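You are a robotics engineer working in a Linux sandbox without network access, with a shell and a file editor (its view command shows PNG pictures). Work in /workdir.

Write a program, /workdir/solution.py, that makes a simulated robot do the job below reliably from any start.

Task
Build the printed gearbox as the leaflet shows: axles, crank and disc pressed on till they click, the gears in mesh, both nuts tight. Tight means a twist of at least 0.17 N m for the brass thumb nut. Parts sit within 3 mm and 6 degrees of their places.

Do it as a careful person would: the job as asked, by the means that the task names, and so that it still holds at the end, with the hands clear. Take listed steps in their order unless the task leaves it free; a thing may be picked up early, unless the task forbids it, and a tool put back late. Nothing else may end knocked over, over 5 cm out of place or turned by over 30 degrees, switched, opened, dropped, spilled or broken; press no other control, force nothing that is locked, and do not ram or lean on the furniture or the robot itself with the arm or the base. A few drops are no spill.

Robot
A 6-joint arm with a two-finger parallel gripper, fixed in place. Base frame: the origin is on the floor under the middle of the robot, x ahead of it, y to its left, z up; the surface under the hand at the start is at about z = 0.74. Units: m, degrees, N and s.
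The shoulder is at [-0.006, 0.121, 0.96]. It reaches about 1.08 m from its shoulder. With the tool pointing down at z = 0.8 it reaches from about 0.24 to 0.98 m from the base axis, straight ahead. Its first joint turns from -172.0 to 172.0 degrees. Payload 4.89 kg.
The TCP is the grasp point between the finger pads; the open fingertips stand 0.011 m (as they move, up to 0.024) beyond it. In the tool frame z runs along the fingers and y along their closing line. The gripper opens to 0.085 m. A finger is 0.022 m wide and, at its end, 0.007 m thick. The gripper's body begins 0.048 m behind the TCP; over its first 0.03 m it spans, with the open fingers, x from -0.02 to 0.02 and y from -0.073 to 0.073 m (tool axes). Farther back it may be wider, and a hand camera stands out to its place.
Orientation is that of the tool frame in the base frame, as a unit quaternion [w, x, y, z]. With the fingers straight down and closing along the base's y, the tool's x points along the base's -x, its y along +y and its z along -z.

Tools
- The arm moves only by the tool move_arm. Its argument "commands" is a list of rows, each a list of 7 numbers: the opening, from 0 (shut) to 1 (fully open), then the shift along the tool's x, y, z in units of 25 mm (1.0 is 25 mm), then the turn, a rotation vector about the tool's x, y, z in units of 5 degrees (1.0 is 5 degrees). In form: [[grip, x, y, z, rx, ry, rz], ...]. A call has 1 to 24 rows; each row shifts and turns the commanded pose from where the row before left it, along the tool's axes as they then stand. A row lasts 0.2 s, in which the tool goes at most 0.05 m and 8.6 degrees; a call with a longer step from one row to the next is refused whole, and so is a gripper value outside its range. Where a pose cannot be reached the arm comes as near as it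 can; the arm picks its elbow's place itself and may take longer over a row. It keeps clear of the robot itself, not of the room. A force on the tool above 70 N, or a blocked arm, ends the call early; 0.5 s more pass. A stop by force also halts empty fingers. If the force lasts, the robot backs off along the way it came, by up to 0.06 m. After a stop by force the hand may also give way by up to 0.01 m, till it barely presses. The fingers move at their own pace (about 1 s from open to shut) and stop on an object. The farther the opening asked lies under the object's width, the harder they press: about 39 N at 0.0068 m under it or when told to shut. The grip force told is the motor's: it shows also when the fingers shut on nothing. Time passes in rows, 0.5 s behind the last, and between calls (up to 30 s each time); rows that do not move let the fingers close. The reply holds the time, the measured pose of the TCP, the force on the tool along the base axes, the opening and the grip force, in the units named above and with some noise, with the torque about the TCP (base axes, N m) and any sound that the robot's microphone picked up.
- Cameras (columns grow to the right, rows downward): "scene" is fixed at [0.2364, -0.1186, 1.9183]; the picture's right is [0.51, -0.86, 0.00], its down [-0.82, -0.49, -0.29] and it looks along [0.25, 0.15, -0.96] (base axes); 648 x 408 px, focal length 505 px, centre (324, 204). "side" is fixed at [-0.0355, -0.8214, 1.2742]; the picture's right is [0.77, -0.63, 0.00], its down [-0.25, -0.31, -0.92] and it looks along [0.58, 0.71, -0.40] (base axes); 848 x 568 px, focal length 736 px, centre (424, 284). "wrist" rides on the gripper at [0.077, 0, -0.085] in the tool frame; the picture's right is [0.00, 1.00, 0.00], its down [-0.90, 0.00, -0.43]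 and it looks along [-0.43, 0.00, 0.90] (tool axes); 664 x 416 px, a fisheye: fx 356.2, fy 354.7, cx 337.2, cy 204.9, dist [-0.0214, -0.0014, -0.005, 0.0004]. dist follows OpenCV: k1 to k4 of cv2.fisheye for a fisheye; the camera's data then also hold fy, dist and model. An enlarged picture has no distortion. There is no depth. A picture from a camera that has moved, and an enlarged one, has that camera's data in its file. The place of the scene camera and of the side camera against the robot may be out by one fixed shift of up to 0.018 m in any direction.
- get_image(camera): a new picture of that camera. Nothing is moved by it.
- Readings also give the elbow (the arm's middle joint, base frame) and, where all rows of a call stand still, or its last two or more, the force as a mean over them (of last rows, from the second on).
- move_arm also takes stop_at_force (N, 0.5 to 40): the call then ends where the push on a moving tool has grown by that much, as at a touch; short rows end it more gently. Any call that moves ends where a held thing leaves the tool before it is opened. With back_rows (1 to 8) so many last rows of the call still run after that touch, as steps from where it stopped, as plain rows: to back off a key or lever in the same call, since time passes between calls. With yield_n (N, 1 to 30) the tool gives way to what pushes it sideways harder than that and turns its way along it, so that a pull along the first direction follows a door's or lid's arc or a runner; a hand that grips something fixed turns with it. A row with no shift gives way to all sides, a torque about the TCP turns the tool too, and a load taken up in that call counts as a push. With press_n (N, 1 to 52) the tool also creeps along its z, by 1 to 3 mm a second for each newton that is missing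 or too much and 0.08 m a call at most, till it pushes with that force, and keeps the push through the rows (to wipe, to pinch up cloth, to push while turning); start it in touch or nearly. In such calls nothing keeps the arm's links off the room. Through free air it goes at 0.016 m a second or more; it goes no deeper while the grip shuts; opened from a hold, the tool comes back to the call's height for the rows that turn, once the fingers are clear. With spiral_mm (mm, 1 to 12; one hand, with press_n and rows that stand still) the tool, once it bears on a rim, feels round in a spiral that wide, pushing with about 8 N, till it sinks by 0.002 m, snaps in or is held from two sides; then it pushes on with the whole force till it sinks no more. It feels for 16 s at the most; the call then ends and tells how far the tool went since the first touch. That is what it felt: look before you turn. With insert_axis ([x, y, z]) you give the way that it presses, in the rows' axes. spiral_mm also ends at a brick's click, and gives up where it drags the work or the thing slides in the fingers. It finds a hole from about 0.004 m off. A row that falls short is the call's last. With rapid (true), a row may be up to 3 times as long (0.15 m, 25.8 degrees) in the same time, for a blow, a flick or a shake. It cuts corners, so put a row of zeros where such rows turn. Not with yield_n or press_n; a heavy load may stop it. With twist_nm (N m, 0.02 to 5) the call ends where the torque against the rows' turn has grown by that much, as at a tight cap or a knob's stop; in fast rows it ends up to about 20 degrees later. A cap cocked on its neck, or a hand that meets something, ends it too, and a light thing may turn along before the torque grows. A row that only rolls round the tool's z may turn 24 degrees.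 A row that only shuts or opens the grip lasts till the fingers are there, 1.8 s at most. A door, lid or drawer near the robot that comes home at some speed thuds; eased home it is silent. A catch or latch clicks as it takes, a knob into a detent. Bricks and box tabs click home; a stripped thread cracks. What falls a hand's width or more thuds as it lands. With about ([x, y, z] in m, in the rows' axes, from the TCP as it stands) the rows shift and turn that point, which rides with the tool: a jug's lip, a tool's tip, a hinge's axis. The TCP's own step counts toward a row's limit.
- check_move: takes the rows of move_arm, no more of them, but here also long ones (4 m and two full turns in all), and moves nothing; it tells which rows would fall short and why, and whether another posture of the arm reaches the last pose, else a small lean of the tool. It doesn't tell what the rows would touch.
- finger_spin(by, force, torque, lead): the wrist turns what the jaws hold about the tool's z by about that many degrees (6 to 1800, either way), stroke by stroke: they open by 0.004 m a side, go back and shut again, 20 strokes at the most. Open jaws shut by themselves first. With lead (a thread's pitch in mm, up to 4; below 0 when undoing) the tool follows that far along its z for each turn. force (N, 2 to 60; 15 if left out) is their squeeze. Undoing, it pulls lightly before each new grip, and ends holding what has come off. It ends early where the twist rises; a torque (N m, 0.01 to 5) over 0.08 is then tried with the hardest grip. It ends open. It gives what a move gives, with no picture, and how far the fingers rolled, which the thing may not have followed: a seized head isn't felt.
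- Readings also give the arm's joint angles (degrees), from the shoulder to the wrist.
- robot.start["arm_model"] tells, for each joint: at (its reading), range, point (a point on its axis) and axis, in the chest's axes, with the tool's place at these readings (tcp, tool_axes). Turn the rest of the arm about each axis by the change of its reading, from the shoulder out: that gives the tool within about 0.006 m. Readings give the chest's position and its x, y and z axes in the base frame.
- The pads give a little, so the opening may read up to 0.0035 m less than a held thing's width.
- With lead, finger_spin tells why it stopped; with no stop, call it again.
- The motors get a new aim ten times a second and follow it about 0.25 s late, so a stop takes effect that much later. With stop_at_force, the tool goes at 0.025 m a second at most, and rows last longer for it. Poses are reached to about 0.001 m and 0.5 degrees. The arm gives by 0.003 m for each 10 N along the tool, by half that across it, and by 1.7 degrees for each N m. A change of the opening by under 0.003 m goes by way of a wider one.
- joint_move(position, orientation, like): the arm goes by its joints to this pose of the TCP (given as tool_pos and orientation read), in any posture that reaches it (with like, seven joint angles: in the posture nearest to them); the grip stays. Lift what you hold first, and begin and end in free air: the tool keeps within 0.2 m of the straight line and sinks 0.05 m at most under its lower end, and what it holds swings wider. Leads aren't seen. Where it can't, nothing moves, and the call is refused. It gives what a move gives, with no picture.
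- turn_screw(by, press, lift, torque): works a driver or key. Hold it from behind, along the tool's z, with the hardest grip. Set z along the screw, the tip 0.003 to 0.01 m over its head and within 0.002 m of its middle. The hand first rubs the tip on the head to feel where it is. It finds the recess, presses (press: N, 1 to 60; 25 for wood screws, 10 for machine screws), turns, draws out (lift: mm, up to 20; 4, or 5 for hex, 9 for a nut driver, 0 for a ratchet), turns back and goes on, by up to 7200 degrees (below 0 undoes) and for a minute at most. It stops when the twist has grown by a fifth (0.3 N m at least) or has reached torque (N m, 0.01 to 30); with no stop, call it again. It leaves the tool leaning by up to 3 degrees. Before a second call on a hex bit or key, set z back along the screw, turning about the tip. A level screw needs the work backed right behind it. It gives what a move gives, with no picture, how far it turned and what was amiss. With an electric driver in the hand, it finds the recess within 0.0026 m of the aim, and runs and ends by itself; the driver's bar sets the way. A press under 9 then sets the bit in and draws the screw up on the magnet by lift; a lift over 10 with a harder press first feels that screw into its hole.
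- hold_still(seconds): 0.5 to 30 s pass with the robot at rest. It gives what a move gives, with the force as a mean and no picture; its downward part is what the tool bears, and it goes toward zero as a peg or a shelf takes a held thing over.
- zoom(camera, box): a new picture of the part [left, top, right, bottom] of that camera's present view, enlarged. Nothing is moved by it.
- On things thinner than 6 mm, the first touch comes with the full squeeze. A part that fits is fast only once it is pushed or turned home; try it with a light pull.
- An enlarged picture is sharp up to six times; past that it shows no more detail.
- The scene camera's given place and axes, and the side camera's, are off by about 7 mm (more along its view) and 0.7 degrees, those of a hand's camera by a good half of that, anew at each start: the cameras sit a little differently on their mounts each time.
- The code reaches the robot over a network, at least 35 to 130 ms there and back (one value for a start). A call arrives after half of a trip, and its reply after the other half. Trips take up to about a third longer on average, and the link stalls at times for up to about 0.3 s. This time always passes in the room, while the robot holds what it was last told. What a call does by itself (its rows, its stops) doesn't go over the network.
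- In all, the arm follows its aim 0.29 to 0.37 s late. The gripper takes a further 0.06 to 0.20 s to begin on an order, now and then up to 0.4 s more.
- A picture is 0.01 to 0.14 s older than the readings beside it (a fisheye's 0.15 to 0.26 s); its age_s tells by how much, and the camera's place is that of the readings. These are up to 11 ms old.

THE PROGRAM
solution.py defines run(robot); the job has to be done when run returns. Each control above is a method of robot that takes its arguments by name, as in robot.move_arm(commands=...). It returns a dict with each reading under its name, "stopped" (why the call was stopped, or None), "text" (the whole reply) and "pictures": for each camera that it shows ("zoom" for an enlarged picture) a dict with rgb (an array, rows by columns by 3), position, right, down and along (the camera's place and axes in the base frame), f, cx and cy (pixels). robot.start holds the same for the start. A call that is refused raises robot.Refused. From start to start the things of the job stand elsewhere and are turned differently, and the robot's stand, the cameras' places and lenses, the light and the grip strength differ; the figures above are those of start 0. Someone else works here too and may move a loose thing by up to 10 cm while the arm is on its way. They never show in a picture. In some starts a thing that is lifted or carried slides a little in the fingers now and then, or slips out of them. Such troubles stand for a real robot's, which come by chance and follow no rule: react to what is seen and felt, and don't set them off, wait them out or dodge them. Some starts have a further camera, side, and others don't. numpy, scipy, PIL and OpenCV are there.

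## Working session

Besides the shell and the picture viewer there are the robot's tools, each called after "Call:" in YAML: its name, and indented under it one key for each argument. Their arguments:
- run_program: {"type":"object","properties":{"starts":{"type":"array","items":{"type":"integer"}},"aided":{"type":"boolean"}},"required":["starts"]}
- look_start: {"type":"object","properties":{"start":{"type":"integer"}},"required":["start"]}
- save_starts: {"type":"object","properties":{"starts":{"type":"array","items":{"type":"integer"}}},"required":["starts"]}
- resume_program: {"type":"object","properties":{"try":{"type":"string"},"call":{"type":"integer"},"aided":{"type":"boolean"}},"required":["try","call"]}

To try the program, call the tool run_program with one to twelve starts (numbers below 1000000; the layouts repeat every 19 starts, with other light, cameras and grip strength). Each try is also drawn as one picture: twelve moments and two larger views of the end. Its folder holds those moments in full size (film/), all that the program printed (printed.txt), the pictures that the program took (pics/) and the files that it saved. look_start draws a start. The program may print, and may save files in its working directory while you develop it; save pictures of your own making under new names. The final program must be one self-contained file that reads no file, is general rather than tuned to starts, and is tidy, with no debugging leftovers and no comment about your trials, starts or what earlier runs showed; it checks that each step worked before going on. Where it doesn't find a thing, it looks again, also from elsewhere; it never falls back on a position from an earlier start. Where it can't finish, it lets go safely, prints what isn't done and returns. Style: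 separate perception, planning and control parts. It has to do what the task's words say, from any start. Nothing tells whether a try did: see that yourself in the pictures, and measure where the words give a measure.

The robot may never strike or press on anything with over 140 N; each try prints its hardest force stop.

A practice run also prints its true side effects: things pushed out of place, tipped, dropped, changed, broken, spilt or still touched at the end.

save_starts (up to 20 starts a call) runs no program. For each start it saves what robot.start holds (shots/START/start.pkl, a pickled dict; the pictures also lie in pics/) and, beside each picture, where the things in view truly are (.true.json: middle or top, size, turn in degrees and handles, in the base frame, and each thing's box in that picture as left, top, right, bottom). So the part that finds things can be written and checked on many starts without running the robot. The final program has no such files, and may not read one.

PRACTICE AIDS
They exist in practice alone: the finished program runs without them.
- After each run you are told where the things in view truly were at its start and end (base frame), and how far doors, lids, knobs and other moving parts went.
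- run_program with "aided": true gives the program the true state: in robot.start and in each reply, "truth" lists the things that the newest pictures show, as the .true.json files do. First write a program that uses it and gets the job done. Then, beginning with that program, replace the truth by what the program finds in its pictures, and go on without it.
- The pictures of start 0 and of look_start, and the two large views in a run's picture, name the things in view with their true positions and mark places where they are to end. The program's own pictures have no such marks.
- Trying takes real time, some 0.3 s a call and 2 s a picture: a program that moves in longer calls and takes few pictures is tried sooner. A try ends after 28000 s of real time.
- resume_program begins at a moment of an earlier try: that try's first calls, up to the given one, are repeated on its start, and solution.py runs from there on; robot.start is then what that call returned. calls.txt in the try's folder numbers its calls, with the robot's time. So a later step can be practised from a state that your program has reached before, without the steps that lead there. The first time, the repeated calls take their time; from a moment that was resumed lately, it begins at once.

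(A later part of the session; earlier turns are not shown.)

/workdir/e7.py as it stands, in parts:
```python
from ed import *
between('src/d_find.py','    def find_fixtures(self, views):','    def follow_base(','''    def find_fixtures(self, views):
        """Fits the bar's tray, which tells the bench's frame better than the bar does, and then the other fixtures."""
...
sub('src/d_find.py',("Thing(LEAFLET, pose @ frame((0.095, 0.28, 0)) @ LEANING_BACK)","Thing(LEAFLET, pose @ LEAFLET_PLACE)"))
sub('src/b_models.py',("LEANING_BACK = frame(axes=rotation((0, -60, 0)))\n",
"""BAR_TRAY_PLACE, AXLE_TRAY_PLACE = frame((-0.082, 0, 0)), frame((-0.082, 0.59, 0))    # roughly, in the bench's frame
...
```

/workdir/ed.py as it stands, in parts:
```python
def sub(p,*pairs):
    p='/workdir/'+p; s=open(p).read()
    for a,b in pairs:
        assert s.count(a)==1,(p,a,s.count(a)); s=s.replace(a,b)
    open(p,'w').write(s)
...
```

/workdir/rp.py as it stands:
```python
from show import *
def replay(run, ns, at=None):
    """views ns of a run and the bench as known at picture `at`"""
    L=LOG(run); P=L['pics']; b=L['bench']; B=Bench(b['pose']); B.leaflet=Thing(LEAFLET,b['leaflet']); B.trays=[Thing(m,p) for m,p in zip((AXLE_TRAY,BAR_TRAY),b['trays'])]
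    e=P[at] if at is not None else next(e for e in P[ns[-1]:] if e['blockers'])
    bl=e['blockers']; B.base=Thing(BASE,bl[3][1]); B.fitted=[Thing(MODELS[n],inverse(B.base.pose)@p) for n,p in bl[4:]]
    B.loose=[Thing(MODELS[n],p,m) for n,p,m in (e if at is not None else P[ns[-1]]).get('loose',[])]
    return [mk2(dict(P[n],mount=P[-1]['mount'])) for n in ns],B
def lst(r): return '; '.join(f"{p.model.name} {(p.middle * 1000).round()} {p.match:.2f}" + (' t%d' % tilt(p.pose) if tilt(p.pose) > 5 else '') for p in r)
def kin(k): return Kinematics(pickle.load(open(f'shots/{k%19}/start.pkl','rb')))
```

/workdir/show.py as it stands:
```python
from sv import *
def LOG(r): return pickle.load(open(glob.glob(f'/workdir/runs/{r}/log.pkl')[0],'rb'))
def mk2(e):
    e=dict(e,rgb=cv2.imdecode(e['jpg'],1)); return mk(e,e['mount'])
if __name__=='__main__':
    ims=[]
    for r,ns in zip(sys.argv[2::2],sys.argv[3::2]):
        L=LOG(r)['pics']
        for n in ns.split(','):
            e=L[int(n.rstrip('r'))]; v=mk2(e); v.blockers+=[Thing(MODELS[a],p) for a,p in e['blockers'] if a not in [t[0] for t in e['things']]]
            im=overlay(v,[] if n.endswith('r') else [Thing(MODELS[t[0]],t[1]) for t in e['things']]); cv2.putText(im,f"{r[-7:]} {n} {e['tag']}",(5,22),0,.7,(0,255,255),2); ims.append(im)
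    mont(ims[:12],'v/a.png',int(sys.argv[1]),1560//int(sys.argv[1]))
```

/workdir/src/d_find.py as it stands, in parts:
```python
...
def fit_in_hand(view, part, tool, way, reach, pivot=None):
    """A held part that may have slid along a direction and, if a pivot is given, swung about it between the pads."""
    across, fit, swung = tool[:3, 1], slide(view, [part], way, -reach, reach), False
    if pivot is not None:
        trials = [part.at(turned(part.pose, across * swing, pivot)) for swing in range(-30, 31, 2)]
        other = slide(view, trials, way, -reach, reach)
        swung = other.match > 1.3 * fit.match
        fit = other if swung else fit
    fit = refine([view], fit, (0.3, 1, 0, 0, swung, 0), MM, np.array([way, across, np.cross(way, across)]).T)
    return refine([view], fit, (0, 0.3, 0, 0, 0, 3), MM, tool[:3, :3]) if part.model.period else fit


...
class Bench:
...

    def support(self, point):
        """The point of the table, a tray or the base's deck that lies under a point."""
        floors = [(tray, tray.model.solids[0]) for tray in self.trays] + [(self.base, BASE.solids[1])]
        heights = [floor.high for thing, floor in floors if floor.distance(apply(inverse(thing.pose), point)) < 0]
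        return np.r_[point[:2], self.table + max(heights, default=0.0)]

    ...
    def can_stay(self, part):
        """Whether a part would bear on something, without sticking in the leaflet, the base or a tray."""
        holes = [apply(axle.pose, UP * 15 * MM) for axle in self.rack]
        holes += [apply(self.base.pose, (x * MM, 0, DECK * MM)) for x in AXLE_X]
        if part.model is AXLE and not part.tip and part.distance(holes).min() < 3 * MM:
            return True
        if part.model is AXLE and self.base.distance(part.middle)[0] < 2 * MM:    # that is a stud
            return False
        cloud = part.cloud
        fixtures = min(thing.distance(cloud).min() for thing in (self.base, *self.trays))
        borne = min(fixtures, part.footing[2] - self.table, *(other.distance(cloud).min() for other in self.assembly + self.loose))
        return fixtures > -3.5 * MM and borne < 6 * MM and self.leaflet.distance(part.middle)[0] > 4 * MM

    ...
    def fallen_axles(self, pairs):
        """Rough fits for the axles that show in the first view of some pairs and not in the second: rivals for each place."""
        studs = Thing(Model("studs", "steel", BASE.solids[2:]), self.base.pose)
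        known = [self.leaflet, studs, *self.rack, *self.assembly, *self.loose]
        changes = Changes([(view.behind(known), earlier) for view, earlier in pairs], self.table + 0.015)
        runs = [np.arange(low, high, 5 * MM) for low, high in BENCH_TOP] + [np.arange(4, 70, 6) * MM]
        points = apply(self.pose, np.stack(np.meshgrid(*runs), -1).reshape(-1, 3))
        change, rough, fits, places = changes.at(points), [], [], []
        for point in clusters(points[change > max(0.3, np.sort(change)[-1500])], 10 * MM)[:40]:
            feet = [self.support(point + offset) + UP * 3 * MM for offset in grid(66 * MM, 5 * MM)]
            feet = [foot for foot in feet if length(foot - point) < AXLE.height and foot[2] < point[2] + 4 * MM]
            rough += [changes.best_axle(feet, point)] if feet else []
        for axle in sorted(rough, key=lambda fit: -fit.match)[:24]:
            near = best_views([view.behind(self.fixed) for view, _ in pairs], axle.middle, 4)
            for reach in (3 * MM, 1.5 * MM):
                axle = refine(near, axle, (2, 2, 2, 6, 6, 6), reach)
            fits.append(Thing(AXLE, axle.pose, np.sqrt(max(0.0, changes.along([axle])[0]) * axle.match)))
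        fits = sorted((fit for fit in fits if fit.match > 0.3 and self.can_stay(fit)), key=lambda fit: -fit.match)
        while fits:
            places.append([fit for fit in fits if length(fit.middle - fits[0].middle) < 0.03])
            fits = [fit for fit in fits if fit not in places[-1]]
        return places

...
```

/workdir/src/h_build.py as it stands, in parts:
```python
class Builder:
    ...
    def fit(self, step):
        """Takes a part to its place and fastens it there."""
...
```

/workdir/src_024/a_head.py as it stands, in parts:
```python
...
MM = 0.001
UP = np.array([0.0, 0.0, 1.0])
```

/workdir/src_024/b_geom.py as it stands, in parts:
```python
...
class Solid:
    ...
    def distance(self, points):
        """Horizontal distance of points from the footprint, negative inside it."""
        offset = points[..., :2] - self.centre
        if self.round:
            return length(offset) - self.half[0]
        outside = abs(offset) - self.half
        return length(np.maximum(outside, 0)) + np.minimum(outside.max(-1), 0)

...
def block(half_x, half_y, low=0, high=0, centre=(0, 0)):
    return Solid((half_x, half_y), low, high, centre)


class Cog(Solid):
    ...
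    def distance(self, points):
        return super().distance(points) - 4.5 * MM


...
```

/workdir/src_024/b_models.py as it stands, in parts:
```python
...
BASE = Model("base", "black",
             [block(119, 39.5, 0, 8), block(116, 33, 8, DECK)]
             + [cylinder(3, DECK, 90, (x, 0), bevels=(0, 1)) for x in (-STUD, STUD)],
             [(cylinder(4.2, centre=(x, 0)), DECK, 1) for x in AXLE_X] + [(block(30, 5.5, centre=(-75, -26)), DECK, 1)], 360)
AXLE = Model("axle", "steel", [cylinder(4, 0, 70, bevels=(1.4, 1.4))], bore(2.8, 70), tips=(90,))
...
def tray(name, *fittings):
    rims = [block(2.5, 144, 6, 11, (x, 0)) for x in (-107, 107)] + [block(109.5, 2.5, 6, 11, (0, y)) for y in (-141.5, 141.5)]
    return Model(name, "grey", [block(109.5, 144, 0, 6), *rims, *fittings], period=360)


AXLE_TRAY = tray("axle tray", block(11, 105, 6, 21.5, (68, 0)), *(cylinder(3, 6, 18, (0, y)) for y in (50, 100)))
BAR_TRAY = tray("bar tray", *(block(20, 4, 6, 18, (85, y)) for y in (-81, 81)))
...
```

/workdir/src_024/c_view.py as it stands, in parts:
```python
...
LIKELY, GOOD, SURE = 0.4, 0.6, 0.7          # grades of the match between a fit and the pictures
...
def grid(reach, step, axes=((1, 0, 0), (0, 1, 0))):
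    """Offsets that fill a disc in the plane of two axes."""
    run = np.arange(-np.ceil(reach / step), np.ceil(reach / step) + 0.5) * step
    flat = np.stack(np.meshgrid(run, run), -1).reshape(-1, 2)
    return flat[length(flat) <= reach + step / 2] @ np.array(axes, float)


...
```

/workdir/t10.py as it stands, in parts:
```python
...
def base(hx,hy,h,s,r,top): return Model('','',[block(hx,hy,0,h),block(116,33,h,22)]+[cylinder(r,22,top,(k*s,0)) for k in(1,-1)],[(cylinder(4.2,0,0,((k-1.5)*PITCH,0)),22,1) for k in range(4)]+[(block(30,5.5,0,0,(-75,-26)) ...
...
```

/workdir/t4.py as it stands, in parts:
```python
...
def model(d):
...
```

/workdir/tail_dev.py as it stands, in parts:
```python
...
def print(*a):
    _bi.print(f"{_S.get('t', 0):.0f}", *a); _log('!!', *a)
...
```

```bash
cd /workdir && grep -h -i "swing" runs/02[0145]_*/trace.txt runs/01[89]_*/trace.txt 2>/dev/null | cut -c1-200 | head -60; cat tail_dev.py | head -120
```

```text
 1180.4  in hand SWING crank  moved [ 0.  -0.3 -0.1] tilt 0.3 m 0.30 (was 0.48)
 1183.5  in hand SWING crank  moved [-0.  -0.2 -0.3] tilt 0.0 m 0.32 (was 0.30)
 1348.2  in hand SWING thumb nut  moved [-0.   0.1 -0.4] tilt 0.2 m 0.50 (was 0.74)
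 1151.2  in hand SWING crank SLID moved [ 0.  -0.5  6.9] tilt 34.9 m 0.46 (was 0.79)
 1154.9  in hand SWING crank  moved [ 0.   0.3 -0.1] tilt 25.0 m 0.48 (was 0.46)
 2275.2  in hand SWING thumb nut  moved [ 0.  -0.  -0.2] tilt 5.1 m 0.46 (was 0.56)
 2277.7  in hand SWING thumb nut  moved [ 0.  -0.   0.2] tilt 5.0 m 0.43 (was 0.46)
  354.1  in hand SWING axle SLID moved [ 21.4  -0.6 -20.8] tilt 29.9 m 0.47 (was 0.69)
  359.0  in hand SWING axle SLID moved [-19.8   0.6  10.3] tilt 62.6 m 0.53 (was 0.47)
  362.6  in hand SWING axle SLID moved [-4.1 -0.3  3.8] tilt 79.3 m 0.58 (was 0.53)
  610.5  in hand SWING crank  moved [ 0.   0.3 -0.1] tilt 0.3 m 0.31 (was 0.84)
  795.0  in hand SWING axle SLID moved [-5.1 -0.1 -4.4] tilt 7.5 m 0.66 (was 0.54)
  464.4  in hand SWING axle  moved [ 0.  -0.1 -0.1] tilt 0.0 m 0.49 (was 0.54)
  343.7  in hand SWING axle  moved [0. 0. 0.] tilt 0.0 m 0.49 (was 0.63)
  345.9  in hand SWING axle  moved [-0.  -0.   0.1] tilt 0.0 m 0.43 (was 0.49)
  529.6  in hand SWING axle  moved [-0.   0.2  0.1] tilt 0.0 m 0.34 (was 0.74)
  363.1  in hand SWING axle SLID moved [-16.4   0.3  14.9] tilt 18.2 m 0.51 (was 0.69)
  223.0  in hand SWING axle  moved [0.  0.2 0.4] tilt 0.7 m 0.48 (was 0.75)
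  225.6  in hand SWING axle SLID moved [-1.7  0.1  1.5] tilt 1.9 m 0.48 (was 0.48)
  227.7  in hand SWING axle SLID moved [-30.4   0.1   7.2] tilt 30.4 m 0.56 (was 0.48)
  366.8  in hand SWING axle SLID moved [-26.5  -0.1  24.4] tilt 30.1 m 0.44 (was 0.61)
  958.8  in hand SWING axle SLID moved [-22.6  -0.4  19.9] tilt 23.9 m 0.36 (was 0.62)
  794.0  in hand SWING thumb nut SLID moved [0.  0.3 0.8] tilt 0.0 m 0.43 (was 0.55)
  896.8  in hand SWING thumb nut  moved [ 0.  -0.2  0. ] tilt 0.0 m 0.49 (was 0.71)
 1150.6  in hand SWING thumb nut  moved [-0.  -0.1 -0.3] tilt 0.0 m 0.49 (was 0.76)
  882.0  in hand SWING output gear  moved [ 0.1 -0.   0.1] tilt 38.6 m 0.67 (was 0.75)
 1458.4  in hand SWING thumb nut SLID moved [0.  0.2 2.7] tilt 0.0 m 0.49 (was 0.78)
  461.1  in hand SWING pinion SLID moved [-0.  -0.7 11.6] tilt 5.0 m 0.24 (was 0.77)
  464.2  in hand SWING pinion SLID moved [-12.5   0.3  20.3] tilt 11.5 m 0.31 (was 0.24)
 1098.9  in hand SWING thumb nut  moved [ 0.   0.1 -0.6] tilt 0.3 m 0.48 (was 0.74)
 1237.5  in hand SWING thumb nut  moved [ 0.  -0.   0.1] tilt 0.0 m 0.45 (was 0.70)


# ---- development logging
import pickle as _pk, time as _time, traceback as _tb, builtins as _bi
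np.set_printoptions(suppress=True, linewidth=220, precision=4)
_out = open('trace.txt', 'w'); _pics = []; _S = {}
def _log(*a):
    _bi.print(f"{_S.get('t', 0):7.1f}", *a, file=_out, flush=True)
def print(*a):
    _bi.print(f"{_S.get('t', 0):.0f}", *a); _log('!!', *a)
def _fmt(t):
    if t is None: return 'None'
    return f"{t.model.name} {(t.position * 1000).round(1)} yaw {t.yaw:.1f} tilt {tilt(t.pose):.1f} m {t.match:.2f}"
_read = Arm.read
def _read2(self, reply):
    _read(self, reply); _S['t'] = reply['time']; _S['arm'] = self
    extra = [l for l in reply['text'].split('\n') if l and not l.startswith(('time', 'tool_pos', 'orientation', 'ft_force', 'moment', 'finger_', 'joint', 'elbow', 'chest', 'stopped', 'mean force', 'truth'))]
    import sys
    f = sys._getframe(1); names = []
    while f and len(names) < 3:
        if f.f_code.co_name not in ('follow', 'move', 'shift', '_w', '<listcomp>', '<lambda>'): names.append(f.f_code.co_name)
        f = f.f_back
    h = ''
    if self.held is not None and 'bench' in _S: h = 'held@' + str((apply(inverse(_S['bench'].base.pose), self.load.position) * 1000 - [0, 0, DECK]).round(1))
    _log('  ', '<'.join(names[:2]), (self.pose[:3, 3] * 1000).round(1), h, 'F', reply['ft_force'], 'Mz', reply['moment'][2], 'gap', reply['finger_gap'], reply['finger_force'], str(extra)[:200] if extra else '', (reply['stopped'] or '')[:130])
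    return reply
Arm.read = _read2
_view = Arm.view
def _view2(self, centre=None, radius=0.0):
    import sys
    v = _view(self, centre, radius); f = sys._getframe(1); names = []
    while f and len(names) < 2:
        if f.f_code.co_name not in ('view', '_w', '<listcomp>', '<lambda>'): names.append(f.f_code.co_name)
        f = f.f_back
    v.entry = dict(n=len(_pics), t=_S['t'], tag='<'.join(names), step=_S.get('step'), jpg=cv2.imencode('.jpg', v.rgb, [1, 96, cv2.IMWRITE_JPEG_SAMPLING_FACTOR, cv2.IMWRITE_JPEG_SAMPLING_FACTOR_444])[1], stated=v.stated, focal=v.focal, centre=v.centre, dist=v.fisheye, gap=self.gap, mount=self.mount, things=[],
                   blockers=[(b.model.name, b.pose) for b in (_S['bench'].fixed if 'bench' in _S and _S['bench'].base else [])], loose=[(b.model.name, b.pose, b.match) for b in (_S['bench'].loose if 'bench' in _S else [])], held=self.held and (self.held.model.name, self.held.pose))
    _pics.append(v.entry); _log('   pic', v.entry['n'], v.entry['tag']); _S['view'] = v
    return v
Arm.view = _view2
def _note(t):
    if t is not None and 'view' in _S: _S['view'].entry['things'].append((t.model.name, t.pose, t.match))
def _wrap(owner, name, after):
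    old = getattr(owner, name) if owner else globals()[name]
    def _w(*a, **k):
        t0 = _time.process_time(); r = old(*a, **k); after(r, _time.process_time() - t0, *a); return r
    if owner: setattr(owner, name, _w)
    else: globals()[name] = _w
def _a(r, dt, views, model, tip, point):
    if views[-1].fisheye is None: _note(r); _log(' fit', _fmt(r))
_wrap(None, 'fit_part', _a)
def _a(r, dt, views, part, *a):
    _note(r)
    if views[0].fisheye is None or r.match < 0.4: _log(' refit', _fmt(r), 'moved', ((r.position - part.position) * 1000).round(1))
_wrap(None, 'refit', _a)
def _a(r, dt, view, part, tool, *more):
    _note(r); d = (inverse(tool) @ r.pose)[:3, 3] - (inverse(tool) @ part.pose)[:3, 3]
    _log(' in hand', 'SWING' if len(more) > 2 else '', r.model.name, 'SLID' if length(d) > .0007 else '', 'moved', (d * 1000).round(1), 'tilt %.1f m %.2f (was %.2f)' % (tilt(r.pose), r.match, part.match))
_wrap(None, 'fit_in_hand', _a)
def _a(r, dt, view, model, base, place, span):
    _note(r); _log(' on pin', model.name, ((apply(inverse(base.pose), r.position) - place) * 1000).round(1), 'yaw %.1f m %.2f' % (wrap(r.yaw - base.yaw), r.match))
_wrap(None, 'fit_on_pin', _a)
def _a(r, dt, self, view): _note(self.base); _log(' base', r, _fmt(self.base))
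_wrap(Bench, 'follow_base', _a)
def _a(r, dt, self, base): _S['bench'] = self.bench; _log('calibrated', r, (self.arm.mount[:3, 3] * 1000).round(1), self.bench.base and _fmt(self.bench.base))
_wrap(Scout, 'calibrate', _a)
def _lst(r): return '; '.join(f"{p.model.name} {(p.middle * 1000).round()} {p.match:.2f}" + (' t%d' % tilt(p.pose) if tilt(p.pose) > 5 else '') for p in r)
def _a(r, dt, self, views): _log('resting %.0fs' % dt, _lst(r))
_wrap(Bench, 'resting_parts', _a)
def _a(r, dt, self, views): _log('stray %.0fs' % dt, _lst(r))
_wrap(Bench, 'stray_parts', _a)
def _a(r, dt, self, views):
    if r: _log('ABSENT', (np.array(r) * 1000).round().tolist(), [m.name for m in self.missing])
_wrap(Bench, 'drop_absent', _a)
def _a(r, dt, self, views, model, point, *g):
    if views[-1].fisheye is None: _note(r); _log(' anyhow %.0fs' % dt, _fmt(r))
_wrap(Bench, 'fit_anyhow', _a)
def _a(r, dt, self, part): _log(' dragging %.0fs' % dt, r and (round(180 - tilt(r[0])), r[1]))
_wrap(Planner, 'dragging', _a)
def _a(r, dt, self, part): _log(' shoving %.0fs' % dt, (apply(inverse(self.bench.base.pose), part.middle) * 1000).round(), r and (round(180 - tilt(r[0])), r[1], r[2]))
_wrap(Planner, 'shoving', _a)
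def _a(r, dt, self, part, step): _log(' grip %.0fs' % dt, r and f"pitch {180 - tilt(r.pose):.0f} yaw {heading(r.pose[:3, 1]) - 90:.0f} held {((inverse(r.pose) @ r.part.pose)[:3, 3] * 1000).round(1)} w {r.width:.3f} o {r.opening:.3f} direct {r.direct} cost {r.cost:.1f}")
_wrap(Planner, 'grip', _a)
_carry = Builder.carry_out
def _carry2(self, step):
    _S['step'] = STEPS.index(step); _log('=====', _S['step'], step); return _carry(self, step)
Builder.carry_out = _carry2
_run = run
def run(robot):
    try: _run(robot)
    except Exception: print(_tb.format_exc()[-1500:])
    b = _S.get('bench')
    _pk.dump(dict(pics=_pics, bench=b and dict(pose=b.pose, leaflet=b.leaflet.pose, trays=[t.pose for t in b.trays])), open('log.pkl', 'wb')); _out.close()
```

```bash
cd /workdir && python - <<'E'
from rp import *
for run in ('025_start11','025_start16'):
    P=LOG(run)['pics']
    print(run,[ (e['n'],e['tag']) for e in P if 'seek_axles' in e['tag']][:40])
    print([ (e['n'],e['tag']) for e in P[:12]])
E
grep -n "TRUTH" runs/025_start11/trace.txt | cut -c1-260 | tail -5;  grep -n "TRUTH" runs/025_start16/trace.txt | cut -c1-260 | tail -5
```

```text
025_start11 [(25, 'seek_axles<seek'), (26, 'seek_axles<seek'), (27, 'seek_axles<seek'), (28, 'seek_axles<seek'), (29, 'seek_axles<seek'), (30, 'seek_axles<seek'), (31, 'seek_axles<seek'), (32, 'seek_axles<seek'), (33, 'seek_axles<seek'), (51, 'seek_axles<seek'), (52, 'seek_axles<seek'), (53, 'seek_axles<seek'), (54, 'seek_axles<seek'), (55, 'seek_axles<seek'), (56, 'seek_axles<seek'), (57, 'seek_axles<seek'), (58, 'seek_axles<seek'), (59, 'seek_axles<seek'), (77, 'seek_axles<seek'), (78, 'seek_axles<seek'), (79, 'seek_axles<seek'), (80, 'seek_axles<seek'), (81, 'seek_axles<seek'), (82, 'seek_axles<seek'), (83, 'seek_axles<seek'), (84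, 'seek_axles<seek'), (85, 'seek_axles<seek'), (131, 'seek_axles<seek'), (132, 'seek_axles<seek'), (133, 'seek_axles<seek'), (134, 'seek_axles<seek'), (135, 'seek_axles<seek'), (136, 'seek_axles<seek'), (137, 'seek_axles<seek'), (138, 'seek_axles<seek'), (139, 'seek_axles<seek')]
[(0, 'scan<survey'), (1, 'scan<survey'), (2, 'scan<survey'), (3, 'scan<survey'), (4, 'scan<survey'), (5, 'scan<survey'), (6, 'scan<survey'), (7, 'scan<survey'), (8, 'scan<survey'), (9, 'calibrate<explore'), (10, 'calibrate<explore'), (11, 'calibrate<explore')]
025_start16 [(25, 'seek_axles<seek'), (26, 'seek_axles<seek'), (27, 'seek_axles<seek'), (28, 'seek_axles<seek'), (29, 'seek_axles<seek'), (30, 'seek_axles<seek'), (31, 'seek_axles<seek'), (32, 'seek_axles<seek'), (33, 'seek_axles<seek'), (51, 'seek_axles<seek'), (52, 'seek_axles<seek'), (53, 'seek_axles<seek'), (54, 'seek_axles<seek'), (55, 'seek_axles<seek'), (56, 'seek_axles<seek'), (57, 'seek_axles<seek'), (58, 'seek_axles<seek'), (59, 'seek_axles<seek'), (119, 'seek_axles<seek'), (120, 'seek_axles<seek'), (121, 'seek_axles<seek'), (122, 'seek_axles<seek'), (123, 'seek_axles<seek'), (124, 'seek_axles<seek'), (125, 'seek_axles<seek'), (126, 'seek_axles<seek'), (127, 'seek_axles<seek'), (179, 'seek_axles<seek'), (180, 'seek_axles<seek'), (181, 'seek_axles<seek'), (182, 'seek_axles<seek'), (183, 'seek_axles<seek'), (184, 'seek_axles<seek'), (185, 'seek_axles<seek'), (186, 'seek_axles<seek'), (187, 'seek_axles<seek')]
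[(0, 'scan<survey'), (1, 'scan<survey'), (2, 'scan<survey'), (3, 'scan<survey'), (4, 'scan<survey'), (5, 'scan<survey'), (6, 'scan<survey'), (7, 'scan<survey'), (8, 'scan<survey'), (9, 'calibrate<explore'), (10, 'calibrate<explore'), (11, 'calibrate<explore')]
268:  388.0    TRUTH [720. 290. 766.] t90 y-176.0; [459. -22. 783.] t0 y-111.0; [ 453. -120.  744.] t90 y81.0
408:  724.4    TRUTH [720. 290. 766.] t90 y-176.0; [459. -22. 783.] t0 y-111.0; [ 453. -119.  744.] t90 y80.0
414:  733.0    TRUTH [720. 290. 766.] t90 y-176.0; [459. -22. 783.] t0 y-111.0; [497. -26. 877.] t180 y-30.0
419:  735.2    TRUTH [720. 290. 766.] t90 y-176.0; [459. -22. 783.] t0 y-111.0; [496. -26. 810.] t180 y-30.0
431:  749.2    TRUTH [720. 290. 766.] t90 y-176.0; [459. -22. 783.] t0 y-111.0; [497. -25. 783.] t180 y-30.0
164:  251.1    TRUTH [674. 397. 781.] t0 y-89.0; [675. 337. 781.] t0 y-89.0; [672. 265. 797.] t0 y-74.0
358:  641.3    TRUTH [674. 397. 781.] t0 y-89.0; [453.  14. 877.] t0 y-145.0; [672. 265. 797.] t0 y-74.0
363:  643.4    TRUTH [674. 397. 781.] t0 y-89.0; [455.  14. 810.] t0 y-145.0; [672. 265. 797.] t0 y-74.0
377:  659.6    TRUTH [674. 397. 781.] t0 y-89.0; [455.  13. 783.] t0 y-145.0; [672. 265. 797.] t0 y-74.0
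544: 1012.5    TRUTH [488.  -3. 797.] t0 y-133.0; [455.  13. 783.] t0 y-145.0; [672. 265. 797.] t0 y-74.0
```

```bash
cd /workdir && cp -r src src_025 && python - <<'E'
from ed import *
sub('src/d_find.py',
("        swung = other.match > 1.3 * fit.match\n", "        swung = other.match > max(1.3 * fit.match, GOOD if part.model is AXLE else 0)    # any edge looks much like an axle\n"),
("        if part.model is AXLE and not part.tip and part.distance(holes).min() < 3 * MM:\n            return True\n        if part.model is AXLE and self.base.distance(part.middle)[0] < 2 * MM:    # that is a stud\n            return False\n",
 "        upright_axle = part.model is AXLE and not part.tip\n        if upright_axle and part.distance(holes).min() < 3 * MM:\n            return True\n        if upright_axle and self.base.distance(part.middle)[0] < 2 * MM:    # that is a stud\n            return False\n"),
('''    def support(self, point):
        """The point of the table, a tray or the base's deck that lies under a point."""
        floors = [(tray, tray.model.solids[0]) for tray in self.trays] + [(self.base, BASE.solids[1])]
''','''    def support(self, point, *ledges):
        """The point of the table, a tray, the base's deck or some further ledges that lies under a point."""
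        floors = [(tray, tray.model.solids[0]) for tray in self.trays] + [(self.base, BASE.solids[1]), *ledges]
'''),
("            feet = [self.support(point + offset) + UP * 3 * MM for offset in grid(66 * MM, 5 * MM)]\n",
 "            feet = [self.support(point + offset, (self.trays[0], RACK)) + UP * 3 * MM for offset in grid(66 * MM, 5 * MM)]\n"),
)
sub('src/b_models.py',
('AXLE_TRAY = tray("axle tray", block(11, 105, 6, 21.5, (68, 0)), ','RACK = block(11, 105, 6, 21.5, (68, 0))\nAXLE_TRAY = tray("axle tray", RACK, '))
E
grep -n "GOOD\b" src/*.py | head; cat sv.py | head -30; cat > t112.py <<'E'
from rp import *
for run,n,c in (('025_start11',25,(720,290,766)),('025_start11',51,(720,290,766)),('025_start11',131,(720,290,766)),('025_start16',51,(672,265,797)),('025_start16',119,(672,265,797)),('025_start16',179,(672,265,797))):
    P=LOG(run)['pics']; ns=list(range(n,n+9))
    vs,B=replay(run,ns,ns[-1]); first,_=replay(run,list(range(9)),ns[-1]); t=time.time()
    pl=B.fallen_axles(list(zip(vs,first)))
    print(run,n,c,'%.0fs'%(time.time()-t),''.join('\n    %d %s'%(len(p),lst(p[:3])) for p in pl[:4]))
E
time python t112.py
```

```text
src/c_view.py:8:LIKELY, GOOD, SURE = 0.4, 0.6, 0.7          # grades of the match between a fit and the pictures
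src/d_find.py:213:        swung = other.match > max(1.3 * fit.match, GOOD if part.model is AXLE else 0)    # any edge looks much like an axle
src/d_find.py:436:        return all(clear(fit, part) for part in self.assembly + self.loose if fit.match < GOOD or part.model is fit.model)
from dev import *
import sys,time
G=load(*[os.path.basename(f)[:-3] for f in sorted(glob.glob('/workdir/src/[a-e]*.py'))]); globals().update(G)
MODELS={m.name:m for m in G.values() if isinstance(m,Model)}
def logof(k): return pickle.load(open(glob.glob(f'/workdir/runs/01[01]_start{k}/log.pkl')[0],'rb'))
def mk(e,mount=np.eye(4)):
    S=e['stated']; v=View(dict(rgb=e['rgb'],right=S[:3,0],down=S[:3,1],along=S[:3,2],position=S[:3,3],f=e['focal'][0],fy=e['focal'][1],cx=e['centre'][0]+.5,cy=e['centre'][1]+.5,dist=e.get('dist')),mount)
    v.blockers=[Thing(hand_model(round(e['gap']/MM)),S@inverse(CAMERA_ON_TOOL))]; return v
def truth(k):
    T={}
    for g in glob.glob(f'/workdir/shots/{k}/pics/*.true.json'):
        d=json.load(open(g)); d=d if isinstance(d,list) else d.get('things',d)
        for t in d: T[(t['name'],tuple(t['centre']))]=t
    return list(T.values())
025_start11 25 (720, 290, 766) 6s 
    8 axle [403. -16. 796.] 0.63; axle [403. -16. 796.] 0.62; axle [404. -17. 795.] 0.45 t12
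025_start11 51 (720, 290, 766) 7s 
    7 axle [ 435. -131.  759.] 0.50 t46; axle [ 436. -131.  760.] 0.48 t58; axle [ 435. -134.  764.] 0.47 t47
    15 axle [ 472. -171.  757.] 0.37 t54; axle [ 483. -177.  764.] 0.37 t51; axle [ 483. -177.  764.] 0.37 t51
025_start11 131 (720, 290, 766) 6s 
    2 axle [730. 291. 749.] 0.40 t88; axle [729. 305. 754.] 0.39 t88
025_start16 51 (672, 265, 797) 7s 
    5 axle [673. 264. 795.] 0.72; axle [673. 264. 795.] 0.71; axle [682. 258. 775.] 0.36 t23
025_start16 119 (672, 265, 797) 6s 
    1 axle [671. 243. 789.] 0.32 t41
025_start16 179 (672, 265, 797) 7s 
    3 axle [673. 264. 795.] 0.72; axle [668. 243. 788.] 0.33 t42; axle [660. 271. 792.] 0.32 t27
    4 axle [489.  -4. 795.] 0.71; axle [489.  -4. 795.] 0.71; axle [489.  -4. 795.] 0.69
real	0m40.049s
user	0m41.593s
sys	0m0.384s
```

```bash
cd /workdir && python mk.py && awk 'length>135{print FILENAME": "FNR": "length}' solution.py; python -m pyflakes solution.py 2>&1 | head; grep -n -i "start\b\|trial\|debug\|run[s ]" solution.py | grep "#\|\"\"\"" | head -20; cat src/a_head.py src/e_arm.py src/f_ctl.py
```

```text
2353 lines
python3.13: No module named pyflakes
587:    """The best of several trial poses, each shifted by all the offsets."""
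597:    """The best of several trial poses, each moved along a line; staying put has the benefit of the doubt."""
689:    """How plainly a bright stripe runs along a rod and stops at both of its ends; NaN if the rod does not show.
1712:        """Runs rows, and tells why they were stopped if they were."""
1719:        """Runs through the poses; tells whether the arm got through without a stop."""
1738:        """Keeps up with the commanded pose, from which the next rows will start."""
2227:        """Runs the nut down its stud till it resists a twist well over the one asked for."""
"""Builds the printed gearbox in the order of its leaflet.

Geometry    solid models of the parts, the fixtures and the hand
Perception  the hand camera finds things by colour and fits the models to their edges
Planning    reach, clearance, viewpoints and grips
Control     motions of the arm, and the picking and fitting of the parts

Lengths are in metres unless they are marked MM; angles are in degrees.
"""
import re
from collections import Counter
from contextlib import suppress
from copy import copy
from dataclasses import dataclass, field
from functools import cached_property, lru_cache
from itertools import combinations, islice, product

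import cv2
import numpy as np
from scipy.optimize import least_squares, minimize
from scipy.spatial.transform import Rotation

MM = 0.001
UP = np.array([0.0, 0.0, 1.0])


# ======================================================================== planning

def hand_axes(yaw, pitch=0.0):
    """Tool axes that point down, leaning by `pitch` about the closing line; the camera looks towards `yaw`."""
    return rotation(UP * yaw) @ np.diag([-1.0, 1.0, -1.0]) @ rotation((0, pitch, 0))


@dataclass
class Posture:
    swivel: float       # the first joint
    roll: float         # the last joint
    stretch: float      # the share of its full length that the arm spans
    reach: float        # the distance of the wrist from the first joint's axis
    skew: float         # how far the tool leans out of the arm's plane
    wrist: np.ndarray   # the middles of the three wrist joints

    def possible(self, slack=0.0):
        return (0.185 - 0.005 * slack < self.stretch < 0.982 + 0.006 * slack and self.reach > 0.2 and abs(self.roll) < 170 + 2 * slack
                and abs(self.swivel) < 165 and abs(self.skew) < 60)


class Kinematics:
    """Closed-form postures of the arm, with the elbow up as it starts."""

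    def __init__(self, start):
        model = start["arm_model"]
        points, side = np.array(model["point"]), np.array(model["axis"][1])
        self.origin = points[0] + start["chest position"]
        offsets = (points - points[0]) @ side
        flat = points - offsets[:, None] * side
        self.upper_arm, self.forearm = length(flat[3] - flat[1]), length(flat[4] - flat[3])
        self.offset, self.wrist_width = offsets[6], offsets[6] - offsets[4]
        self.wrist_length, self.hand_length = length(flat[6] - flat[5]) / np.sqrt(2), length(model["tcp"] - points[6])
        self.hand_length += self.wrist_length

    def posture(self, pose):
        along = pose[:3, 2]
        outer = pose[:3, 3] - along * self.hand_length
        away = outer - self.origin
        swivel = heading(away) - np.degrees(np.arcsin(min(1.0, self.offset / (length(away[:2]) + 1e-9))))
        side = direction(swivel + 90)
        link = np.cross(side, along)
        link /= length(link) + 1e-9
        middle = outer + link * self.wrist_length
        roll = np.degrees(np.arctan2(np.cross(link, pose[:3, 0]) @ along, link @ pose[:3, 0]))
        inner = middle - side * self.wrist_width
        stretch = length(middle - side * self.offset - self.origin) / (self.upper_arm + self.forearm)
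        skew = np.degrees(np.arcsin(side @ along))
        return Posture(swivel, roll, stretch, length(away[:2]), skew, np.array([outer, middle, inner]))

    def blend(self, start, goal, step=45 * MM):
        """Poses on the way to the goal: round the first joint, with the last one turning evenly within its range."""
        first, last = self.posture(start), self.posture(goal)
        spin = (last.swivel - last.roll) - (first.swivel - first.roll)
        lean = rotation_vector((rotation(UP * spin) @ start[:3, :3]).T @ goal[:3, :3])
        ends = np.array([(heading(away), length(away[:2]), away[2]) for away in np.array([start, goal])[:, :3, 3] - self.origin])

        def between(share):
            angle, radius, z = ends[0] + (ends[1] - ends[0]) * share
            pose = frame(self.origin + direction(angle) * radius + UP * z,
                         axes=rotation(UP * spin * share) @ start[:3, :3] @ rotation(lean * share))
            return pose @ frame(yaw=first.roll + (last.roll - first.roll) * share - self.posture(pose).roll)

        count = 1
        while True:
            poses = [between(share) for share in np.linspace(0, 1, count + 1)]
            steps = [inverse(before) @ after for before, after in zip(poses, poses[1:])]
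            excess = max(max(length(one[:3, 3]) / step, length(rotation_vector(one)) / 8) for one in steps)
            if excess <= 1.001:
                return poses[1:]
            count = int(np.ceil(count * excess))

    def drawn_in(self, pose, by=0.0):
        """The pose brought nearer to the robot by at least so much, and till it is within reach."""
        inward = -direction(heading(pose[:3, 3] - self.origin))
        pose = shifted(pose, inward * np.clip(self.posture(pose).reach - 0.35, 0, by))
        while self.posture(pose).stretch > 0.982 and self.posture(pose).reach > 0.35:
            pose = shifted(pose, inward * 5 * MM)
        return pose


class Space:
    """The things that the hand has to keep clear of."""

    def __init__(self, kinematics, table, things):
        self.kinematics, self.table, self.things = kinematics, table, things
        self.points = np.vstack([thing.cloud for thing in things] + [np.zeros((0, 3))])

    def keep_near(self, point, reach):
        self.points = self.points[length(self.points - point) < reach]

    def room(self, pose, gap, load=None, above=-np.inf):
        """The least distance of the hand, the wrist and a load from the things; hand and load heed only what is `above` a level."""
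        hand, wrist = hand_model(round(gap / MM)), self.kinematics.posture(pose).wrist
        local = apply(inverse(pose), self.points[self.points[:, 2] > above])
        near = local[(abs(local[:, :2]) < (0.13, 0.11)).all(1) & (local[:, 2] < 0.05) & (local[:, 2] > -0.22)]
        high = self.points[self.points[:, 2] > wrist[:, 2].min() - 0.09]
        gaps = [hand.distance(near), HOUSING.distance(near) - 3 * MM, length(high[:, None] - wrist).ravel() - 0.07]
        if above < self.table:
            corners = apply(pose, np.vstack([hand.corners, HOUSING.corners]))
            gaps += [corners[:, 2] - self.table, wrist[:, 2] - 0.07 - self.table]
        if load is not None:
            near = local[length(local - load.middle) < load.model.radius + load.model.height + 0.02]
            gaps.append(load.model.distance(apply(inverse(load.pose), near)))
        return np.concatenate(gaps + [[0.03]]).min()

    def level_to_pass(self, start, goal, width):
        """The top of the highest thing, the leaflet aside, near the way between two poses."""
        track = np.array([pose[:2, 3] for pose in [start, *self.kinematics.blend(start, goal)]])
        tops = [self.table]
        for thing in self.things:
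            if thing.model is not LEAFLET and length(track - thing.middle[:2]).min() < thing.model.radius + width:
                tops.append(thing.cloud[:, 2].max())
        return max(tops)

    def route(self, start, goal, gap, load=None):
        """Poses that lead to the goal, if possible up, over everything and down; None if there is no clear way."""
        corners = hand_model(round(gap / MM)).corners
        if load is not None:
            corners = np.vstack([corners, load.cloud])
        level = self.level_to_pass(start, goal, 0.12 if load is None else 0.08 + load.model.radius) + 0.02
        given = min(self.room(start, gap, load), self.room(goal, gap, load)) - MM

        def raised(pose, extra, inward):
            lack = level + extra - apply(pose, corners)[:, 2].min()
            return self.kinematics.drawn_in(shifted(pose, UP * max(0, lack)), inward)

        def leaving(pose, manner, extra, inward):
            """The stops from a pose to the height of travel: straight up, aslant, or first back along the fingers."""
            first = (raised(pose, extra, 0), pose, pose @ frame(-UP * 0.1))[manner]
            return [pose, first, raised(first if manner == 2 else pose, extra, inward)]

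        def legs(stops, step):
            return [self.kinematics.blend(here, there, step) for here, there in zip(stops, stops[1:]) if not np.allclose(here, there)]

        detours = ((0, 0), (0.04, 0), (0, 0.1), (0.05, 0.2), (0.1, 0.3), (0.1, 0.5), (-0.1, 0.1))
        for least, (out, down), detour in product((8 * MM, 3 * MM), sorted(product(range(3), repeat=2), key=max), detours):
            stops = leaving(start, out, *detour) + leaving(goal, down, *detour)[::-1]
            if all(self.kinematics.posture(pose).possible(slack=2) and self.room(pose, gap, load) > min(least, given)
                   for leg in legs(stops, 15 * MM) for pose in leg):
                return [pose for leg in legs(stops, 45 * MM) for pose in (*leg, leg[-1])]
        return None

    def lookout(self, target, distance, yaw, pitch=0.0, roll=0.0, bearing=25.0):
        """The pose from which the camera has the target at a distance, `bearing` degrees off the tool's z."""
        axes = hand_axes(yaw, pitch) @ rotation((roll, 0, 0))
        sight = rotation((0, -bearing, 0)) @ UP * distance
        return frame(target - axes @ (CAMERA_ON_TOOL[:3, 3] + sight), axes=axes)

    def free(self, pose, gap=WIDEST):
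        return self.kinematics.posture(pose).possible() and self.room(pose, gap) > 20 * MM

    def viewpoints(self, target, distance, yaw, bearing=25.0, blockers=()):
        """Free poses with a clear sight of the target, those nearest to the wish first."""
        choices = product((1, 1.25, 1.55, 2), range(-180, 180, 20), (0, -10, 10, -20, 20, -30, 30))
        for far, turn, pitch in sorted(choices, key=lambda c: c[0] * 3 + abs(c[1]) / 60 + abs(c[2]) / 14):
            pose = self.lookout(target, distance * far, yaw + turn, pitch, bearing=bearing)
            eye = apply(pose, CAMERA_ON_TOOL[:3, 3])
            if self.free(pose) and not any(thing.hides(target[None], eye)[0] for thing in blockers):
                yield pose


# ======================================================================== control

GIVE = 0.3 * MM    # how far the arm gives along the tool for each newton


class Mishap(Exception):
    """Something went amiss that another attempt may mend."""


class Impasse(Exception):
    """The work cannot go on."""


class Arm:
    """The robot's calls in terms of poses."""

    def __init__(self, robot):
        self.robot = robot
        self.kinematics = Kinematics(robot.start)
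        self.lens = robot.start["pictures"].get("wrist") or robot.get_image(camera="wrist")["pictures"]["wrist"]
        self.bias = apply(View(self.lens).stated, inverse(CAMERA_ON_TOOL)[:3, 3]) - robot.start["tool_pos"]
        self.mount = np.eye(4)
        self.held = None        # the part in the hand, in the tool's frame
        self.width = 0.0        # of that part, between the pads
        self.lost_at = None     # where a part last slipped out
        self.clicked = False    # whether a click was heard since this was last cleared
        self.popped = False     # likewise, whether something was heard to come out of its catch
        self.read(robot.start)
        self.lose_track()
        self.opening = min(self.gap, WIDEST)

    @property
    def load(self):
        return self.held.at(self.pose @ self.held.pose)

    def read(self, reply):
        w, x, y, z = reply["orientation"]
        self.pose = frame(reply["tool_pos"] + self.bias, axes=Rotation.from_quat([x, y, z, w]).as_matrix())
        self.gap, self.squeeze = reply["finger_gap"], reply["finger_force"]
        self.force, self.reply = np.array(reply["ft_force"]), reply
        self.clicked = self.clicked or bool(re.search("heard:.*(snap|click)", reply["text"]))
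        self.popped = self.popped or bool(re.search("heard:.*pop", reply["text"]))
        return reply

    @property
    def fell_short(self):
        return "out of reach" in self.reply["text"]

    def send(self, rows, **options):
        """Runs rows, and tells why they were stopped if they were."""
        try:
            return self.read(self.robot.move_arm(commands=rows, **options))["stopped"]
        except self.robot.Refused as refusal:
            raise Mishap(f"a move was refused: {refusal}") from refusal

    def follow(self, poses, still=1, **options):
        """Runs through the poses; tells whether the arm got through without a stop."""
        grip = float(np.clip(self.opening / WIDEST, 0, 1))
        poses = [*poses] + [poses[-1] if poses else self.aim] * still
        for first in range(0, len(poses), 24):
            path = [self.aim, *poses[first:first + 24]]
            steps = [inverse(before) @ after for before, after in zip(path, path[1:])]
            rows = [[grip, *(step[:3, 3] / 0.025).tolist(), *(rotation_vector(step) / 5).tolist()] for step in steps]
            stopped = self.send(rows, **options)
            if not (stopped or options or self.fell_short) and length(self.pose[:3, 3] - path[-1][:3, 3]) > 3 * MM:
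                stopped = self.send([[grip] + [0] * 6] * 4)
            self.track(path, stopped, "press_n" in options)
            if self.held and self.gap < self.width - 5 * MM:
                self.lost_at, self.held = self.load.middle, None
                raise Mishap("it slipped out of the fingers")
            if stopped or self.fell_short:
                return not stopped
        return True

    def track(self, path, stopped, pressed):
        """Keeps up with the commanded pose, from which the next rows will start."""
        here = self.pose[:3, 3]
        strides = length(np.diff([pose[:3, 3] for pose in path], axis=0))
        self.aim = path[-1]
        self.doubt += (0.003 * strides.sum()) ** 2
        if stopped and "on the row's line" in stopped:
            row = min(int(re.search(r"row (\d+)", stopped).group(1)), len(path) - 1)
            before, line = path[row - 1], path[row][:3, 3] - path[row - 1][:3, 3]
            self.aim = shifted(before, line * ((here - before[:3, 3]) @ line) / (line @ line + 1e-12))
        elif stopped or self.fell_short:
            self.lose_track()
        elif pressed:
            self.aim = shifted(self.aim, UP * (here[2] - self.aim[2, 3] - self.force[2] * GIVE))
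            self.doubt += (0.5 * MM) ** 2
        elif strides.sum() > 2 * MM and length(self.force) < 2:
            scatter = (0.5 * MM if strides.max() < 6 * MM else 1.4 * MM) ** 2
            gain = self.doubt / (self.doubt + scatter)
            self.aim = shifted(self.aim, gain * (here - self.aim[:3, 3]))
            self.aim = turned(self.aim, 0.3 * rotation_vector(self.pose @ inverse(self.aim)), self.aim[:3, 3])
            self.doubt *= 1 - gain

    def lose_track(self):
        self.aim, self.doubt = self.pose, MM ** 2

    def move(self, goal, step=45 * MM, **options):
        return self.follow(self.kinematics.blend(self.aim, goal, step), **options)

    def shift(self, offset, **options):
        return self.move(shifted(self.aim, offset), **options)

    def set_fingers(self, opening, **options):
        self.opening = opening
        self.follow([], **options)

    def spin(self, **options):
        self.read(self.robot.finger_spin(**options))
        self.opening = self.gap
        self.lose_track()

    def view(self, centre=None, radius=0.0):
        """A picture from the hand camera: all that it sees, or an enlarged part around a point."""
        if centre is None:
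            picture = self.robot.get_image(camera="wrist")["pictures"]["wrist"]
        else:
            whole = View(self.lens)
            whole.stated = self.pose @ CAMERA_ON_TOOL
            whole.remount(self.mount)
            half = np.clip(radius / whole.pixel(centre), 56, whole.size[1] / 2)
            middle = np.clip(whole.project(centre), half, whole.size - half)
            box = np.r_[middle - half, middle + half].round().astype(int).tolist()
            picture = self.robot.zoom(camera="wrist", box=box)["pictures"]["zoom"]
        view = View(picture, self.mount)
        self.pose = view.stated @ inverse(CAMERA_ON_TOOL)
        view.blockers.append(Thing(hand_model(round(self.gap / MM)), self.pose))
        return view
```

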